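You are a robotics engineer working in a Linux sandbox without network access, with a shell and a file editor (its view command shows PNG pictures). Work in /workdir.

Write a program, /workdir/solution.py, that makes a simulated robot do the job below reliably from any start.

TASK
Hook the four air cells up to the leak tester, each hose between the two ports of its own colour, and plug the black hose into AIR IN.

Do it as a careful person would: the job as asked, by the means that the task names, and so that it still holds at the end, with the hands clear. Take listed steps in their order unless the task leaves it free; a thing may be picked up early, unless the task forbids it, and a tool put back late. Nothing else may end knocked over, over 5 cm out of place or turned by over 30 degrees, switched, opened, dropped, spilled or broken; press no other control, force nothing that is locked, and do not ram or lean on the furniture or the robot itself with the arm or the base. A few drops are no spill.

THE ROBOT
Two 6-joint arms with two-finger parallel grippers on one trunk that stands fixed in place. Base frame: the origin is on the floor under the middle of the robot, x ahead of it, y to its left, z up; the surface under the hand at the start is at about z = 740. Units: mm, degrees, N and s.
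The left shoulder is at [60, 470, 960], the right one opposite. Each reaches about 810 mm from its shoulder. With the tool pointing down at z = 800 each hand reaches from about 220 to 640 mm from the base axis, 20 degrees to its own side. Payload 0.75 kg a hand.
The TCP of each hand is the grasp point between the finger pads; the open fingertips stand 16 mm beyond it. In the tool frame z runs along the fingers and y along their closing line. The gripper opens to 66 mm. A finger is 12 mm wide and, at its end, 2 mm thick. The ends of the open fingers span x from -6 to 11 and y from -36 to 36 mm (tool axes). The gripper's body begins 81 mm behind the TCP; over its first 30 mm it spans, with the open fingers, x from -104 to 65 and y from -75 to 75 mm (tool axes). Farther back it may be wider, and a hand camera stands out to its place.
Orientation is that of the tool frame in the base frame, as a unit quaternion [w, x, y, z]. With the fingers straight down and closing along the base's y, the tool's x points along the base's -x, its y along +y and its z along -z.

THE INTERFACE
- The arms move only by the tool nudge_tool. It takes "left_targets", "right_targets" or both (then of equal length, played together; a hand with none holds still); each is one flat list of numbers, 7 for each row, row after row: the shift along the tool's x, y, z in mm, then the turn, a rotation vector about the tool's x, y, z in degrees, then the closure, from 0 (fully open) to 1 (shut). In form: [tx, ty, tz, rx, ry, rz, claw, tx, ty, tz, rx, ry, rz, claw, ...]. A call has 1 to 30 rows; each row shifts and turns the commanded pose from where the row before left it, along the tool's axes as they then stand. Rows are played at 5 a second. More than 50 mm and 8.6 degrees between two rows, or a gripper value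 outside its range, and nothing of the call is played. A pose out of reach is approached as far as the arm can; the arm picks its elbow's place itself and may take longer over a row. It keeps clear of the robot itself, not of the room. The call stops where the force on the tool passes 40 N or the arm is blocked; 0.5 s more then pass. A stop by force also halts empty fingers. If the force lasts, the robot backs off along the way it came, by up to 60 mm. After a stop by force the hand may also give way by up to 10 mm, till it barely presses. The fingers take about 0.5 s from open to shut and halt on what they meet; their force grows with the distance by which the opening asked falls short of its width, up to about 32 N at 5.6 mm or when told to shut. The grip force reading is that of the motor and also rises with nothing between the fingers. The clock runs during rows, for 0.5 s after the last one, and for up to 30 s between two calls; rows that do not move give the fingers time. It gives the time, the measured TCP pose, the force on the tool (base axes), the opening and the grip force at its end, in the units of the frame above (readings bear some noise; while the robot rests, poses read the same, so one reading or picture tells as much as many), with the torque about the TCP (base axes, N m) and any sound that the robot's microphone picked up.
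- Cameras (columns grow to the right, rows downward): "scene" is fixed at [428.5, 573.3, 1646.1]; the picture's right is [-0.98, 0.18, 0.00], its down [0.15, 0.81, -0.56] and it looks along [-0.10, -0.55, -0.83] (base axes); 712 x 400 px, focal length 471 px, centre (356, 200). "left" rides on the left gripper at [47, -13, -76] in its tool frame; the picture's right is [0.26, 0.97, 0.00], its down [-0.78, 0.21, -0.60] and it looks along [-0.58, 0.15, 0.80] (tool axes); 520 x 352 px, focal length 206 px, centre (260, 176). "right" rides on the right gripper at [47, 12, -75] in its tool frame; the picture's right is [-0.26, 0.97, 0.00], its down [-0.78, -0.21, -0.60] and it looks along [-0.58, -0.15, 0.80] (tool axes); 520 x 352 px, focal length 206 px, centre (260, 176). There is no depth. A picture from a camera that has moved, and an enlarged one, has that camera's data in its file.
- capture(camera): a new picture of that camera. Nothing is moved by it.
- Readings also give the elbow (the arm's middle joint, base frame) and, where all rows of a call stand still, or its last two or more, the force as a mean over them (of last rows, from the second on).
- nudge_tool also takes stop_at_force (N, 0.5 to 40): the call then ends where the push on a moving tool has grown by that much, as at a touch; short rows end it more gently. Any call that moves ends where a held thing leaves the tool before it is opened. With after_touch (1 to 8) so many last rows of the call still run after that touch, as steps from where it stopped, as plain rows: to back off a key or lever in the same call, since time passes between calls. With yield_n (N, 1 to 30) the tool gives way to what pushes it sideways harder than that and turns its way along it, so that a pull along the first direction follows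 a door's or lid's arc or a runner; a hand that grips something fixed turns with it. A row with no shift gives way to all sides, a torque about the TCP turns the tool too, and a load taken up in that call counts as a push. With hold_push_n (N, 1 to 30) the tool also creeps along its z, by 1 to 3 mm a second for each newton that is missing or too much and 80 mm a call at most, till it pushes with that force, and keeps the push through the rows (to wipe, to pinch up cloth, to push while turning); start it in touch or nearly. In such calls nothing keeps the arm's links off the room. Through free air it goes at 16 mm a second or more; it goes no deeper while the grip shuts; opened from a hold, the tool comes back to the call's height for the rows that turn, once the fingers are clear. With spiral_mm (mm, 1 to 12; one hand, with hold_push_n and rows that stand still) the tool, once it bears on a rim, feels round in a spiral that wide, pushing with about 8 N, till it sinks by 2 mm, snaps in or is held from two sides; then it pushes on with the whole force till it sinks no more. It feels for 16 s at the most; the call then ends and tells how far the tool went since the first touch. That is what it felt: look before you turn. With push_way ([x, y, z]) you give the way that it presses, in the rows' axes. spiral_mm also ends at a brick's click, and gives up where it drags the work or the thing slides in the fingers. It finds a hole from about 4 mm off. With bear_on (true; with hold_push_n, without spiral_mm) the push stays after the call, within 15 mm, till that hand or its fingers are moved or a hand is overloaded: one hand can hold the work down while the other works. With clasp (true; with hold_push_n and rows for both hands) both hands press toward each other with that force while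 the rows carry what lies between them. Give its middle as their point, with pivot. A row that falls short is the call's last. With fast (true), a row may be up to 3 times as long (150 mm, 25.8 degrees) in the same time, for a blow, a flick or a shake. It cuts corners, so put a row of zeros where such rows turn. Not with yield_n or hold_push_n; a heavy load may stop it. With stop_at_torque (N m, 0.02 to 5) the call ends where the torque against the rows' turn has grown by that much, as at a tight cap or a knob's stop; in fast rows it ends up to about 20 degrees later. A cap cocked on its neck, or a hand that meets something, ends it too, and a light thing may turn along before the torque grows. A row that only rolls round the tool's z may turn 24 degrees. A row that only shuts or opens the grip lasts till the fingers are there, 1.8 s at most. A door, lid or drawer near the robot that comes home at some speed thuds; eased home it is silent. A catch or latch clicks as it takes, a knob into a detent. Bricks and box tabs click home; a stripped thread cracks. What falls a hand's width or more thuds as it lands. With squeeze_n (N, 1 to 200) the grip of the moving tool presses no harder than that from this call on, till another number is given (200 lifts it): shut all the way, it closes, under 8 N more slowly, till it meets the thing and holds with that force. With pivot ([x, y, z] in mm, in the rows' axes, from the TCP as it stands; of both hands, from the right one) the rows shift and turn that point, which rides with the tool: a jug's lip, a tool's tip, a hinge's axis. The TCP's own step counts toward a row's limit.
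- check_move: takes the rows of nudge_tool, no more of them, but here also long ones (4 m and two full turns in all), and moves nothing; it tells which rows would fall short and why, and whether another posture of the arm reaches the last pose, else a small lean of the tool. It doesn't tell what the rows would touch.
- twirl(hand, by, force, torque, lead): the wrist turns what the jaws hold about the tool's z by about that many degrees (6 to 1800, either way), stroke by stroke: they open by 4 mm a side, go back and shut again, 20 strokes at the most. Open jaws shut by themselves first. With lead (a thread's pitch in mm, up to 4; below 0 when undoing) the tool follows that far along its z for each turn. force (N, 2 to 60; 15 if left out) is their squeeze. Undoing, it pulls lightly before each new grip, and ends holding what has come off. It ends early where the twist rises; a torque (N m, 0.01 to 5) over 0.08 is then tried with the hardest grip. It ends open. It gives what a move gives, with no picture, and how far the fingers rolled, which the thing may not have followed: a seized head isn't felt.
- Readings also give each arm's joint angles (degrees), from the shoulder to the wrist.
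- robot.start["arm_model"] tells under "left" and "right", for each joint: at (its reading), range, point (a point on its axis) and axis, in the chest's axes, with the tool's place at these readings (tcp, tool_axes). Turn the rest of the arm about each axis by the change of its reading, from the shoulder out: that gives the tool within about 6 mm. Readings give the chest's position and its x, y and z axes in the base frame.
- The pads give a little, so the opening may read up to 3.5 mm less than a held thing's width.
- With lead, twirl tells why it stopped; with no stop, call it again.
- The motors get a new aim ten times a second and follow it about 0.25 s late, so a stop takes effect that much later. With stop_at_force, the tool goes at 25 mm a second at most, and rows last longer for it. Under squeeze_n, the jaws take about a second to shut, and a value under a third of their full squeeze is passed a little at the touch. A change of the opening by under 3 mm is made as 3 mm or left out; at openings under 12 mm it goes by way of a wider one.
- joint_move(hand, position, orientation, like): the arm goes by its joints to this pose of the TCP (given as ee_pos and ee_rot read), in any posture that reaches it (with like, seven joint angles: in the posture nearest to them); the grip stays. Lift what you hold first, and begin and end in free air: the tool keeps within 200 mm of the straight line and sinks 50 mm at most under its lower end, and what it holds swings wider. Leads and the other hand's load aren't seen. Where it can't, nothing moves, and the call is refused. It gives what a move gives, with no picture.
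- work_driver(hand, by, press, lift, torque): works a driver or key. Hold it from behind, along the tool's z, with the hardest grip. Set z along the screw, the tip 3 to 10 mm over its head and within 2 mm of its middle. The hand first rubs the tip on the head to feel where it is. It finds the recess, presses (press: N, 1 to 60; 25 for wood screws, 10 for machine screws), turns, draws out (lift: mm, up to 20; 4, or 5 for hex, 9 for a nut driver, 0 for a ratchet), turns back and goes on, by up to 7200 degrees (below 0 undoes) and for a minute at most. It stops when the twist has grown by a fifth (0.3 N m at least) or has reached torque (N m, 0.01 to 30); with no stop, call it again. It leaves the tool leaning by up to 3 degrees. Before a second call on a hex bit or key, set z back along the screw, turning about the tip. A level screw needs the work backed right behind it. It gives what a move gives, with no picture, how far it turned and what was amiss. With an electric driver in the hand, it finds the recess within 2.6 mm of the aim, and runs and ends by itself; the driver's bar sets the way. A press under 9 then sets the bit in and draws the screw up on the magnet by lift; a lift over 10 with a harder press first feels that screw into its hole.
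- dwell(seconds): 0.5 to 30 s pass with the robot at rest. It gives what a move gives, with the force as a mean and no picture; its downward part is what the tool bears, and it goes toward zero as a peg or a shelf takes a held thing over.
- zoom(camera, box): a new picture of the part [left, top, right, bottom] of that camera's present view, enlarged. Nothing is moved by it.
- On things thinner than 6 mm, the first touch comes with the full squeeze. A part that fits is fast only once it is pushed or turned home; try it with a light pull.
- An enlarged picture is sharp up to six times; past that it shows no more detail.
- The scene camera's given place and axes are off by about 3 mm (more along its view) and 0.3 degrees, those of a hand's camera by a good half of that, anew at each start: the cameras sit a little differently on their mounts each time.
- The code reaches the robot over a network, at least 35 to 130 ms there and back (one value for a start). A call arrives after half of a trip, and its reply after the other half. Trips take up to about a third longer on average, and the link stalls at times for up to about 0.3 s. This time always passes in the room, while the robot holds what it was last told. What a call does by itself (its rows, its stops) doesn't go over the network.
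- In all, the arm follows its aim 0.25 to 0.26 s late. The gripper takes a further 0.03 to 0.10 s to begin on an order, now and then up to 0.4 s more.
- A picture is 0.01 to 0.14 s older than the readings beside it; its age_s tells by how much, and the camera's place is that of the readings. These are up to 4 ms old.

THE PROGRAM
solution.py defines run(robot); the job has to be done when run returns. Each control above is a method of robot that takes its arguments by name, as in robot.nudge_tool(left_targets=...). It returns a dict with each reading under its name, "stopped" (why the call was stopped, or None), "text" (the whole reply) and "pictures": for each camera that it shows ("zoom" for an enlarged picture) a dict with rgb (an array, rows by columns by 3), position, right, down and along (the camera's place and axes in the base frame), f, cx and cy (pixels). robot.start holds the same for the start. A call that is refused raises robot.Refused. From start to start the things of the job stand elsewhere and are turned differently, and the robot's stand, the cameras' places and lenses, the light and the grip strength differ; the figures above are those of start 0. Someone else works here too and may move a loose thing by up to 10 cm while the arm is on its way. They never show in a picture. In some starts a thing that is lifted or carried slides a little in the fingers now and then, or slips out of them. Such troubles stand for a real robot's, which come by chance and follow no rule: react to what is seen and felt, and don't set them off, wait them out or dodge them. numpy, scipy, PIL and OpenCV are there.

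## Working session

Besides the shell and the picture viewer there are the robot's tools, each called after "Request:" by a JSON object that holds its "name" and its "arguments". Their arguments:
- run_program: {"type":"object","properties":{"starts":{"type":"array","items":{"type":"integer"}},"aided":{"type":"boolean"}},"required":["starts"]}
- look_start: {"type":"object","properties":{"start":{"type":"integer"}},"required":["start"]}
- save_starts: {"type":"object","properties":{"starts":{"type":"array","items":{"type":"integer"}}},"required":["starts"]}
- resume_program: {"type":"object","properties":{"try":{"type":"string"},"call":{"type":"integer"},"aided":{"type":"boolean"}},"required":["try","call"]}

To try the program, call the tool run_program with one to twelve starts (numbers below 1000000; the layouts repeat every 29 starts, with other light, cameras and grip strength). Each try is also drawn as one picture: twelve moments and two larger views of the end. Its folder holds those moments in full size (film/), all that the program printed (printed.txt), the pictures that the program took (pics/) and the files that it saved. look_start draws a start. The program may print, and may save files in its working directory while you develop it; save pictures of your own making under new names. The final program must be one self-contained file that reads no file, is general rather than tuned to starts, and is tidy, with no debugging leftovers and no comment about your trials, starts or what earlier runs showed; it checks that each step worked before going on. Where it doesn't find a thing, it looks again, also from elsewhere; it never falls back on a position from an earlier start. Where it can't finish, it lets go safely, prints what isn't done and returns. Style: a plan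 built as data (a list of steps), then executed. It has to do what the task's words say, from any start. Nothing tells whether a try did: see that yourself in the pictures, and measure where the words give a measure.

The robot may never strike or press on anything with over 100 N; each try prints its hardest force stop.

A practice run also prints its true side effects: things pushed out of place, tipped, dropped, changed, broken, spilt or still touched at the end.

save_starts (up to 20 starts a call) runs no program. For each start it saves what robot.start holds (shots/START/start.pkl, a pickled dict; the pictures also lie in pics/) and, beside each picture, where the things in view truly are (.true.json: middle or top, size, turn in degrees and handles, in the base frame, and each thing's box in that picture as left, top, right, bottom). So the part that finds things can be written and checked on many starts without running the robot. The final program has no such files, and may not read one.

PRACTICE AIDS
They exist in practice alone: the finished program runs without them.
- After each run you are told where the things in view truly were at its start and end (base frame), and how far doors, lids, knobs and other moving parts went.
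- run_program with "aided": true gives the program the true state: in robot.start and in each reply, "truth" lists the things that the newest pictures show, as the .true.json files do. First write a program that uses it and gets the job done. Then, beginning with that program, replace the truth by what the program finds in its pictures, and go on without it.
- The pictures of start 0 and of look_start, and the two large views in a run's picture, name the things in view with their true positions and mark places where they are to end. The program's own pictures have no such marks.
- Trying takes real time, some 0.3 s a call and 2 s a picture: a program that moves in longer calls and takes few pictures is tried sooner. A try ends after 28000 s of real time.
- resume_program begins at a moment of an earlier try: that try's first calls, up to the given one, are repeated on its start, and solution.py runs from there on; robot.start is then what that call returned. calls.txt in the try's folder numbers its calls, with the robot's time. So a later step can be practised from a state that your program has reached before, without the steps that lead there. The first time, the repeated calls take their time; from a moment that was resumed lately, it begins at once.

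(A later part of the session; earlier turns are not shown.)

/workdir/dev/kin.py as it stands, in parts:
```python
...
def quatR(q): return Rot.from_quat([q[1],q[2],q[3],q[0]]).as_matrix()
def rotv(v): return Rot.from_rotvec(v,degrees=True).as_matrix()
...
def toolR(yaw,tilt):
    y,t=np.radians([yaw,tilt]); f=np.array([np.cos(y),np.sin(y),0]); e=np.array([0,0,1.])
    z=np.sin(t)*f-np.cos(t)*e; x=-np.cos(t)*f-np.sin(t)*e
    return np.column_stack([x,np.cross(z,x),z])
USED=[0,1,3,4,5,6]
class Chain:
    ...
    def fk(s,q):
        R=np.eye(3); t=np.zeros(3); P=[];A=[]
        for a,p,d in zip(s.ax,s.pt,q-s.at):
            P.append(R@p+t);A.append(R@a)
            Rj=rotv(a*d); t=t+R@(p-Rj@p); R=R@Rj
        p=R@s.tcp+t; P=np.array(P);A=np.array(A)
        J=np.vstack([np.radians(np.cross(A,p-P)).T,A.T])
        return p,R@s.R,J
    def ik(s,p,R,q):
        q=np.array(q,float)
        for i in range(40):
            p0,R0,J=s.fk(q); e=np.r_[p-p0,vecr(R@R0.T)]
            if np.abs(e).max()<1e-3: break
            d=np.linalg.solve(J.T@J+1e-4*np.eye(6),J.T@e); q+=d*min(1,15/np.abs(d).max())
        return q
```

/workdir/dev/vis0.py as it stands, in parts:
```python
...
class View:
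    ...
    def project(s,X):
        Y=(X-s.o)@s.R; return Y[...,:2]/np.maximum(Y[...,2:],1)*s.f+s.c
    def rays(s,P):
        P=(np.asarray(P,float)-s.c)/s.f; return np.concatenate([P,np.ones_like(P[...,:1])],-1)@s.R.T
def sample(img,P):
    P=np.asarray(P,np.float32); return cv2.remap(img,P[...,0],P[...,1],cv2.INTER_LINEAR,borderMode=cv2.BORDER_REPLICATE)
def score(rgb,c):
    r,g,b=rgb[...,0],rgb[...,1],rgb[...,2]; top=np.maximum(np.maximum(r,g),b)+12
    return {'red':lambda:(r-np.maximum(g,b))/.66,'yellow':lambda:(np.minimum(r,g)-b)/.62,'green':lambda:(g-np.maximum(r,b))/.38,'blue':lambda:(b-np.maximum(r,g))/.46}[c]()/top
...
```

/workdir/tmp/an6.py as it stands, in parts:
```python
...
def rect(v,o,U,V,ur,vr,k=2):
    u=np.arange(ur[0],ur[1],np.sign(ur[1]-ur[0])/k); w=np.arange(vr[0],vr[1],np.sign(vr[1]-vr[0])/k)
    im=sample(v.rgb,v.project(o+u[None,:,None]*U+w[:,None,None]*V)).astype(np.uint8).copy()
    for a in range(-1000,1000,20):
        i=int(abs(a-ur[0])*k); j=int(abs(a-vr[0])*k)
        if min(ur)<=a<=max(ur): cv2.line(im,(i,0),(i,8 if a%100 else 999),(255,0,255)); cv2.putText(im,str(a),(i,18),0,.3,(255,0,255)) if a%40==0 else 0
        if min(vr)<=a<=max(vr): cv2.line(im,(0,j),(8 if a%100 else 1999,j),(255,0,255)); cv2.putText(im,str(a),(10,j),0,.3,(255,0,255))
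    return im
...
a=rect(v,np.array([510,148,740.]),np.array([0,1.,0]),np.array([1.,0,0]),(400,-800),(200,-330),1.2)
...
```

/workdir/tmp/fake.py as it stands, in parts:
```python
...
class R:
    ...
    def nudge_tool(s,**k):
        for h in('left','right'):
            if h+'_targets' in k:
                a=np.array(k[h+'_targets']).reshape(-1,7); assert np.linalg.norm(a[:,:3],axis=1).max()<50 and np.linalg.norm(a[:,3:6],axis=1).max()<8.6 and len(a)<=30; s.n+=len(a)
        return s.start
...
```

View /workdir/tmp/a.png

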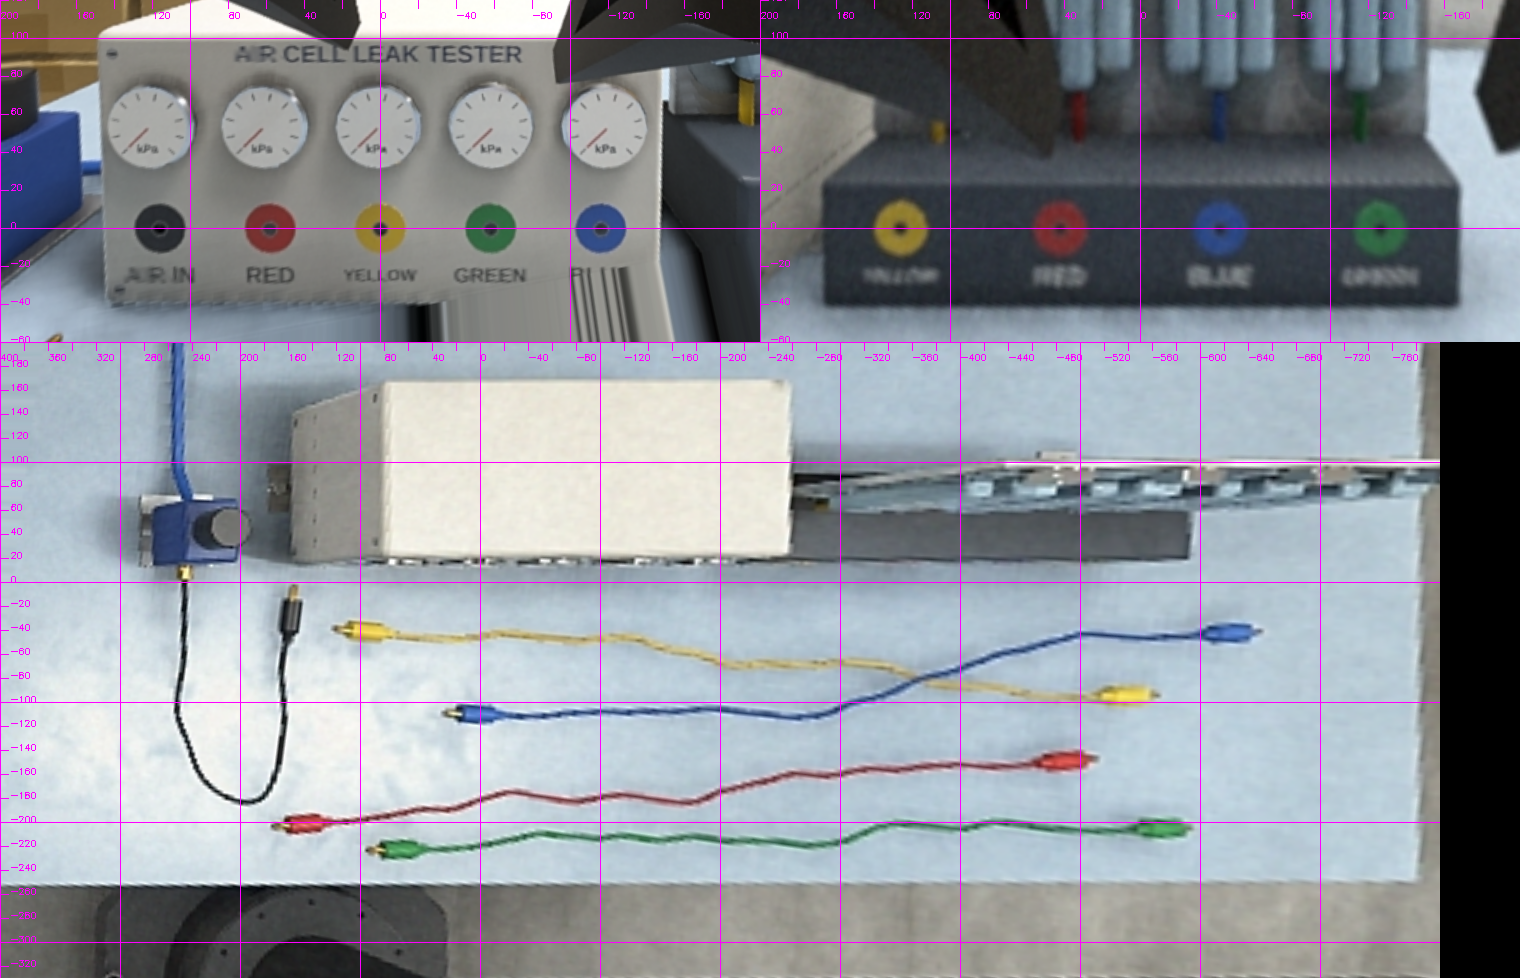

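```bash
cd /workdir
cat > tmp/an7.py <<'E'
import sys; sys.path.insert(0,'dev')
from vis0 import *
np.set_printoptions(suppress=True,linewidth=190)
def verts(x,dm):
    # x: centre of body front face(3), yaw,pitch,roll
    R=rotv([0,0,x[3]])@rotv([0,x[4],0])@rotv([x[5],0,0]); a=np.radians(np.arange(12)*30); ring=np.c_[0*a,np.cos(a),np.sin(a)]
    Lb,Lc,Lt,rb,rt,Ln,rn=dm
    rings=[(0,8),(-Lb,8),(-Lc,rb),(-Lt,rt),(0,rn),(Ln-2.2,rn),(Ln-.8,rn*.72),(Ln,rn*.3)]
    return x[:3]+np.concatenate([ring*r+[s,0,0] for s,r in rings])@R.T
PARTS=[np.arange(0,36),np.arange(24,48),np.arange(48,96)]
def outline(v,x,dm):
    P=v.project(verts(x,dm)).astype(np.float32); H=[p[cv2.convexHull(P[p],returnPoints=False)[:,0]] for p in PARTS]; I=[]
    for k,h in enumerate(H):
        for i,j in zip(h,np.roll(h,-1)):
            L=np.linalg.norm(P[j]-P[i]); n=int(L/4+.5); N=np.array([P[j,1]-P[i,1],P[i,0]-P[j,0]])/max(L,1e-6)
            if N@(P[i]-P[h].mean(0))<0: N=-N
            for t in (np.arange(n)+.5)/max(n,1):
                p=P[i]*(1-t)+P[j]*t+N*2
                if 36<=min(i,j) and max(i,j)<48 and abs(p-P[36:48].mean(0)).max()<20: continue
                if all(cv2.pointPolygonTest(P[g],(float(p[0]),float(p[1])),False)<0 for m,g in enumerate(H) if m!=k): I.append((i,j,t,*N,k))
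    return np.array(I)
def at(v,x,dm,I):
    V=verts(x,dm); return v.project(V[I[:,0].astype(int)]*(1-I[:,2:3])+V[I[:,1].astype(int)]*I[:,2:3])
ims=[]
for st_ in (0,8,14):
  st,LOG=pickle.load(open(f'runs/007_start{st_}/log.pkl','rb'))
  for r in [r for k,t,c,r in LOG if t=='plug' and k=='pic' and 'zoom' in r['pictures']][:2]:
    v=View(r['pictures']['zoom']); m=score(v.rgb,'red')>.6; dt=cv2.distanceTransform(m.astype(np.uint8),cv2.DIST_L2,5); yy,xx=np.nonzero(dt>dt.max()*.9)
    D=v.rays([xx.mean(),yy.mean()]); c=v.o+D*8*v.f/dt.max(); x=np.r_[c+[0,12,0],90,0,0]; dm=np.array([24,30,36,4.6,4.3,12,3.])
    F=np.clip(np.maximum(score(v.rgb,'red'),score(v.rgb,'yellow')),0,1).astype(np.float32); lin=(v.rgb/255)**2.2
    best=None
    for roll in (0,10,20):
      x[5]=roll
      for w in (30,20,12,6,4,3,3):
        I=outline(v,x,dm); P=at(v,x,dm,I); N=I[:,3:5]; u=np.arange(-w,w+.1,.5)
        G=-np.gradient(sample(cv2.GaussianBlur(F,(0,0),1),P[:,None]+N[:,None]*u[:,None]),axis=1); e=u[G.argmax(1)]; ok=G.max(1)>.03
        u2=np.arange(-3,3.1,.25); pr=sample(lin,(P+N*e[:,None])[:,None]+N[:,None]*u2[:,None]); a,b=pr[:,:3].mean(1),pr[:,-3:].mean(1)
        e=e+u2[0]-.125+.25*np.clip(((pr-b[:,None])*(a-b)[:,None]).sum(-1)/(((a-b)**2).sum(-1)[:,None]+1e-6),0,1).sum(1)
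        E=P+N*e[:,None]; free=w<10
        s=least_squares(lambda y:np.r_[((at(v,y[:6],y[6:],I)-E)*N).sum(1)[ok],(y[6:]-dm)*(.3 if free else 100),(y[4:6]-x[4:6])*(.05 if free else 3)],np.r_[x,dm],loss='cauchy',f_scale=max(.5,w/8)); x,dm=s.x[:6],s.x[6:]
      if best is None or s.cost<best[0]: best=(s.cost,x.copy(),dm.copy(),np.median(np.abs(s.fun)),at(v,x,dm,I))
    print(st_,best[1].round(1),best[2].round(2),best[3].round(2))
    im=v.rgb.astype(np.uint8).copy()
    for p in best[4]: cv2.circle(im,tuple(int(round(a)) for a in p),1,(0,255,0),-1)
    ims.append(im)
cv2.imwrite('tmp/a.png',np.hstack(ims[:3])[...,::-1])
E
python3 tmp/an7.py
```

```text
0 [305.5 175.8 745.9  92.1   0.7   5.9] [26.13 30.51 36.71  4.48  3.91 13.73  2.91] 0.22
0 [304.9 178.2 744.1  93.2  -0.1   5.7] [26.84 31.26 37.17  4.42  3.94 13.33  2.94] 0.17
8 [299.3 305.4 748.2  95.3  -1.1  18.5] [26.18 30.35 36.53  4.48  3.92 13.51  2.93] 0.12
8 [297.9 298.3 748.7  95.    0.7  24.7] [25.79 29.97 35.92  4.48  3.98 13.4   2.91] 0.16
14 [341.8 293.7 746.8  90.1  -1.1  22.6] [26.02 30.16 36.33  4.48  3.94 13.51  2.9 ] 0.11
14 [338.2 287.7 748.2  90.8  -2.5  26.4] [25.84 30.07 35.74  4.49  4.05 13.28  2.91] 0.14
```

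View /workdir/tmp/a.png

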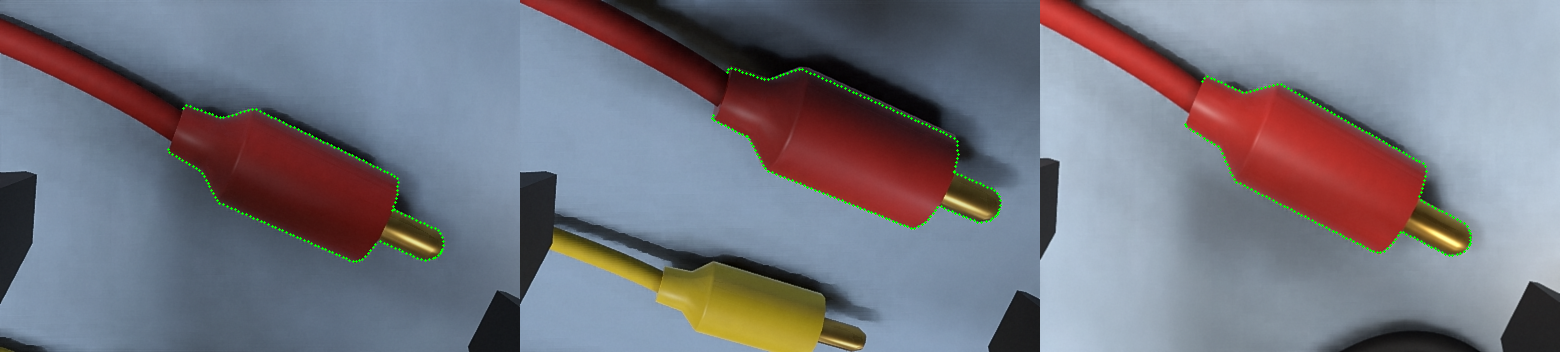

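```bash
cd /workdir
cat > tmp/an8.py <<'E'
import sys; sys.path.insert(0,'dev')
from kin import *
np.set_printoptions(suppress=True,linewidth=190,precision=2)
for f,tags in (('runs/005_start0/log.pkl',('id',)),('runs/007_start0/log.pkl',('view',)),('runs/007_start8/log.pkl',('view',)),('runs/007_start14/log.pkl',('view',))):
  st,LOG=pickle.load(open(f,'rb'))
  for h in ('left','right'):
    ch=Chain(st,h); L=[];T=[];DQ=[];pq=None
    for kind,tag,c,r in LOG:
        if kind=='move':
            qj=np.array(r[h+'_joint angles'])[USED]; qm=ch.ik(np.array(r[h+'_ee_pos']),quatR(r[h+'_ee_rot']),qj)
            if tag in tags:
                qc=ch.ik(*c[h],qj) if isinstance(c[h],tuple) else c[h]; J=ch.fk(qm)[2]
                L.append(qc-qm); T.append(-(J[:3].T@np.array(r[h+'_force'])*57.3/1000+J[3:].T@np.array(r[h+'_torque']))); DQ.append(qm-pq)
            pq=qm
    L,T,DQ=map(np.array,(L,T,DQ))
    fit=[np.polyfit(L[:,j],T[:,j],1) for j in range(6)]
    print(h,'k Nm/deg',np.array(fit)[:,0],'res',np.array([np.std(T[:,j]-np.polyval(fit[j],L[:,j])) for j in range(6)]))
    if 'view' in tags:
        print('   lag+',np.array([np.median(L[DQ[:,j]>2,j]) for j in range(6)]),'lag-',np.array([np.median(L[DQ[:,j]<-2,j]) for j in range(6)]),'sd',np.array([np.std(L[DQ[:,j]>2,j]) for j in range(6)]))
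        print('   tau+',np.array([np.median(T[DQ[:,j]>2,j]) for j in range(6)]),'tau-',np.array([np.median(T[DQ[:,j]<-2,j]) for j in range(6)]),'sd',np.array([np.std(T[DQ[:,j]>2,j]) for j in range(6)]))
E
python3 tmp/an8.py
cat > dev/exp4.py <<'E'
def run(robot):
    LOG=[]; h='left'; ch=Chain(robot.start,h); o=robot.start['pictures']['scene']['position']
    def quat(R): x=Rot.from_matrix(R).as_quat(); return [float(x[3]),*map(float,x[:3])]
    def show(r): print({k:v for k,v in r.items() if k not in('pictures','truth','text') and not k.startswith(('right','chest'))}); print(r['text'][-300:])
    show(robot.joint_move(hand='right',position=[110,-300,1100],orientation=quat(toolR(60,0))))
    p=np.array([400,-20,1000.]); d=(p-o)/np.linalg.norm(p-o)
    z=np.cross([1,0,0],d); z/=np.linalg.norm(z); z*=-np.sign(z[2])
    z=np.array([1,0,0.])-d*d[0]; z/=np.linalg.norm(z); p=np.array([520,120,1050.])
    for x in (d,np.cross(z,d)):
        R=np.column_stack([x,np.cross(z,x),z])
        try: r=robot.joint_move(hand=h,position=list(map(float,p)),orientation=quat(R)); show(r)
        except robot.Refused as e: print('refused',e); continue
        for claw in (0,.77):
            r=robot.nudge_tool(left_targets=[0,0,0,0,0,0,claw])
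            s=robot.start['pictures']['scene']; X=p-z*110-o; u=s['f']*(X@s['right'])/(X@s['along'])+s['cx']; w=s['f']*(X@s['down'])/(X@s['along'])+s['cy']
            LOG.append((r,robot.zoom(camera='scene',box=[int(u-107),int(w-60),int(u+107),int(w+60)])))
    r=robot.check_move(left_targets=[0,0,-10,0,0,0,0]); print(r['text'],r.keys())
    r=robot.check_move(left_targets=[0,0,900,0,0,0,0]); print(r['text'],r.keys())
    pickle.dump((robot.start,LOG),open('log.pkl','wb'))
E
cat dev/kin.py dev/exp4.py > solution.py
```

```text
left k Nm/deg [0.59 1.63 5.36 0.29 1.12 0.04] res [0.83 0.82 1.14 0.46 0.99 0.08]
right k Nm/deg [ 0.87  1.69  4.72  0.19  0.41 -0.01] res [0.43 0.54 0.8  0.25 0.39 0.07]
left k Nm/deg [ 4.35  0.82  5.58 -0.66 -4.51  0.02] res [1.69 1.33 1.44 0.64 1.7  0.05]
   lag+ [0.16 0.84 0.59 0.11 0.29 0.35] lag- [-0.3  -1.34 -0.49 -0.37 -0.51 -0.12] sd [0.09 0.13 0.21 0.4  0.15 0.21]
   tau+ [ 2.55 -0.58  3.32 -0.71 -3.04 -0.02] tau- [-1.44 -1.53 -4.6   0.39  1.8  -0.02] sd [0.88 1.2  0.47 0.46 1.33 0.03]
right k Nm/deg [ 1.28  1.32  6.2  -0.01 -1.11 -0.01] res [0.88 0.93 1.44 0.5  0.98 0.05]
   lag+ [0.05 0.71 0.34 0.49 0.14 0.26] lag- [-0.4  -0.83 -0.26 -0.27 -0.39 -0.69] sd [0.15 0.15 0.17 0.59 0.16 0.38]
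   tau+ [ 0.32  1.07  2.59 -0.25 -0.03 -0.05] tau- [-0.69 -0.92 -2.75  0.47  1.11  0.04] sd [0.87 0.94 0.63 0.48 1.08 0.06]
left k Nm/deg [ 3.02  0.46  4.64 -0.27 -4.15 -0.04] res [1.95 0.49 2.2  0.44 1.95 0.06]
   lag+ [0.19 0.68 0.53 0.18 0.22 0.24] lag- [-0.23 -1.57 -0.5  -0.42 -0.44 -0.25] sd [0.12 0.27 0.22 0.31 0.2  0.3 ]
   tau+ [ 2.34 -0.37  3.11 -0.1  -2.8  -0.03] tau- [-1.41 -1.49 -3.95 -0.22  1.93 -0.03] sd [1.52 0.55 0.53 0.4  1.11 0.05]
right k Nm/deg [ 2.76  0.89  6.25 -0.01 -2.62  0.01] res [0.81 1.12 1.06 0.44 0.93 0.06]
   lag+ [ 0.36  0.91  0.42 -0.4   0.67  0.53] lag- [-0.16 -1.   -0.62 -0.74 -0.13 -0.2 ] sd [0.14 0.08 0.1  0.69 0.19 0.22]
   tau+ [ 1.42  0.03  3.19 -0.37 -1.27 -0.03] tau- [-0.42 -0.71 -3.71  0.15  1.36  0.03] sd [0.58 1.25 0.47 0.34 0.73 0.06]
left k Nm/deg [ 4.63  0.42  6.49 -0.16 -5.17 -0.08] res [1.34 0.6  1.12 0.4  1.33 0.05]
   lag+ [0.15 0.63 0.51 0.22 0.15 0.49] lag- [-0.23 -1.41 -0.5  -0.56 -0.52 -0.33] sd [0.08 0.1  0.14 0.31 0.14 0.31]
   tau+ [ 2.24 -0.5   3.22 -0.26 -2.59 -0.06] tau- [-1.18 -1.3  -4.12 -0.55  1.74  0.03] sd [1.32 0.53 0.72 0.28 1.16 0.05]
right k Nm/deg [ 2.43  0.96  5.91 -0.03 -2.2   0.01] res [0.82 1.2  1.21 0.37 1.22 0.09]
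   lag+ [ 0.08  0.83  0.24 -0.52  0.47  0.21] lag- [-0.16 -1.3  -0.89 -1.11 -0.16  0.48] sd [0.16 0.15 0.17 0.77 0.24 0.65]
   tau+ [ 0.47  0.42  3.22 -0.34 -1.65 -0.07] tau- [ 0.05 -1.21 -4.1   0.07  1.36  0.07] sd [0.91 1.21 0.31 0.27 0.89 0.07]
```

Request:
{"name": "run_program", "arguments": {"starts": [8], "aided": true}}

```text
start 8: the program ran to its end; ended at 12 s after 13 calls; force stops 0; side effects: none; picture: runs/008_start8/film.png
truly, at the start (base frame, mm): green hose middle [290.0, -98.0, 743.0]; green hose plug middle [280.0, 220.0, 748.0], turned 4.0 degrees; green hose plug middle [296.0, -417.0, 748.0], turned -2.0 degrees; red hose middle [329.0, -19.0, 743.0]; red hose plug middle [302.0, 299.0, 748.0], turned 18.0 degrees; red hose plug middle [352.0, -336.0, 748.0], turned -4.0 degrees; blue hose middle [416.0, -159.0, 744.0]; blue hose plug middle [392.0, 156.0, 748.0], turned -1.0 degrees; blue hose plug middle [458.0, -472.0, 748.0], turned 2.0 degrees; yellow hose middle [436.0, -70.0, 743.0]; yellow hose plug middle [461.0, 248.0, 748.0], turned -3.0 degrees; yellow hose plug middle [406.0, -387.0, 748.0], turned -1.0 degrees; black hose middle [395.0, 359.0, 746.0]; black hose plug middle [476.0, 307.0, 748.0], turned 48.0 degrees
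truly, at the end (base frame, mm): green hose middle [290.0, -98.0, 743.0]; green hose plug middle [280.0, 220.0, 748.0], turned 4.0 degrees; green hose plug middle [296.0, -417.0, 748.0], turned -2.0 degrees; red hose middle [329.0, -19.0, 743.0]; red hose plug middle [302.0, 299.0, 748.0], turned 18.0 degrees; red hose plug middle [352.0, -336.0, 748.0], turned -4.0 degrees; blue hose middle [416.0, -159.0, 744.0]; blue hose plug middle [392.0, 156.0, 748.0], turned -1.0 degrees; blue hose plug middle [458.0, -472.0, 748.0], turned 2.0 degrees; yellow hose middle [436.0, -70.0, 743.0]; yellow hose plug middle [461.0, 248.0, 748.0], turned -3.0 degrees; yellow hose plug middle [406.0, -387.0, 748.0], turned -1.0 degrees; black hose middle [395.0, 359.0, 746.0]; black hose plug middle [476.0, 307.0, 748.0], turned 48.0 degrees
{'stopped': None, 'time': 1.7, 'left_ee_pos': [319.9, 152.6, 1045.6], 'left_ee_rot': [-0.004, 0.0, 1.0, 0.004], 'left_force': [2.7, -3.6, 3.9], 'left_torque': [0.26, 0.26, 0.0], 'left_finger_gap': 66.0, 'left_gripper_force': 0.0, 'left_joint angles': [50.7, 10.3, 0.0, 79.5, 0.1, 90.8, 50.7], 'left_elbow': [131.1, 383.1, 1244.1]}
: [3.5, 10.4, 6.7]
right_torque: [0.34, -0.19, -0.08]
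right_finger_gap: 66.0
right_gripper_force: 0.0
right_joint angles: [73.2, -32.5, 0.0, 112.5, 0.0, 100.9, 13.8]
right_elbow: [27.9, -575.8, 1245.2]
chest position: [-0.1, 0.1, 960.0]
chest axes: [[1.0, 0.0, 0.0], [0.0, 1.0, 0.0], [0.0, 0.0, 1.0]]
{'stopped': None, 'time': 5.3, 'left_ee_pos': [521.0, 119.7, 1046.3], 'left_ee_rot': [0.638, -0.253, 0.677, -0.264], 'left_force': [2.6, -0.4, 5.3], 'left_torque': [0.04, 0.23, -0.42], 'left_finger_gap': 66.0, 'left_gripper_force': 0.0, 'left_joint angles': [52.7, 23.7, 0.0, 97.6, 69.5, -55.5, -10.4], 'left_elbow': [166.1, 330.9, 1211.0]}
e: [2.8, 7.8, 4.6]
right_torque: [0.27, -0.16, -0.05]
right_finger_gap: 66.0
right_gripper_force: 0.0
right_joint angles: [73.3, -32.7, 0.0, 112.8, 0.1, 101.0, 13.7]
right_elbow: [27.8, -576.9, 1245.1]
chest position: [-0.1, 0.1, 960.0]
chest axes: [[1.0, 0.0, 0.0], [0.0, 1.0, 0.0], [0.0, 0.0, 1.0]]
{'stopped': None, 'time': 9.3, 'left_ee_pos': [520.6, 120.4, 1044.0], 'left_ee_rot': [0.639, 0.298, 0.657, 0.268], 'left_force': [-0.8, 1.5, 4.1], 'left_torque': [-0.08, 0.13, 0.0], 'left_finger_gap': 14.6, 'left_gripper_force': 0.1, 'left_joint angles': [52.8, 24.0, 0.0, 97.7, 69.3, -56.2, -100.0], 'left_elbow': [167.0, 329.8, 1210.0]}
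e: [2.5, 5.9, 2.7]
right_torque: [0.21, -0.08, -0.05]
right_finger_gap: 66.0
right_gripper_force: 0.0
right_joint angles: [73.3, -32.8, 0.0, 112.9, 0.1, 101.0, 13.7]
right_elbow: [28.2, -577.8, 1243.9]
chest position: [-0.1, 0.1, 960.0]
chest axes: [[1.0, 0.0, 0.0], [0.0, 1.0, 0.0], [0.0, 0.0, 1.0]]
every row is in reach dict_keys(['stopped', 'text', 'every row is in reach', 'truth', 'pictures'])
left hand would fall short: row 1 (row 1: joint 2 at its end (1 is at the shoulder); short by 676.0 mm and 0.0 degrees; no clear posture reaches the last pose from here) dict_keys(['stopped', 'text', 'left hand would fall short', 'truth', 'pictures'])
```

```bash
cd /workdir
cat > tmp/an9.py <<'E'
import sys; sys.path.insert(0,'dev')
from vis0 import *
exec(open('tmp/an6.py').read().split("ims=[]")[0].split("DATA=")[1].split('\n',1)[1])
st,LOG=pickle.load(open('runs/008_start8/log.pkl','rb')); ims=[]
for k in (0,3):
    r,z=LOG[k]; p=np.array(r['left_ee_pos']); R=quatR(r['left_ee_rot']); v=View(z['pictures']['zoom']); v.rgb=255*(v.rgb/255)**.6
    ims.append(rect(v,p,R[:,2],R[:,1] if k==0 else R[:,0],(-280,40),(-120,120),2.4))
cv2.imwrite('tmp/a.png',np.hstack(ims)[...,::-1])
E
python3 tmp/an9.py
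```

```text
(no output)
```

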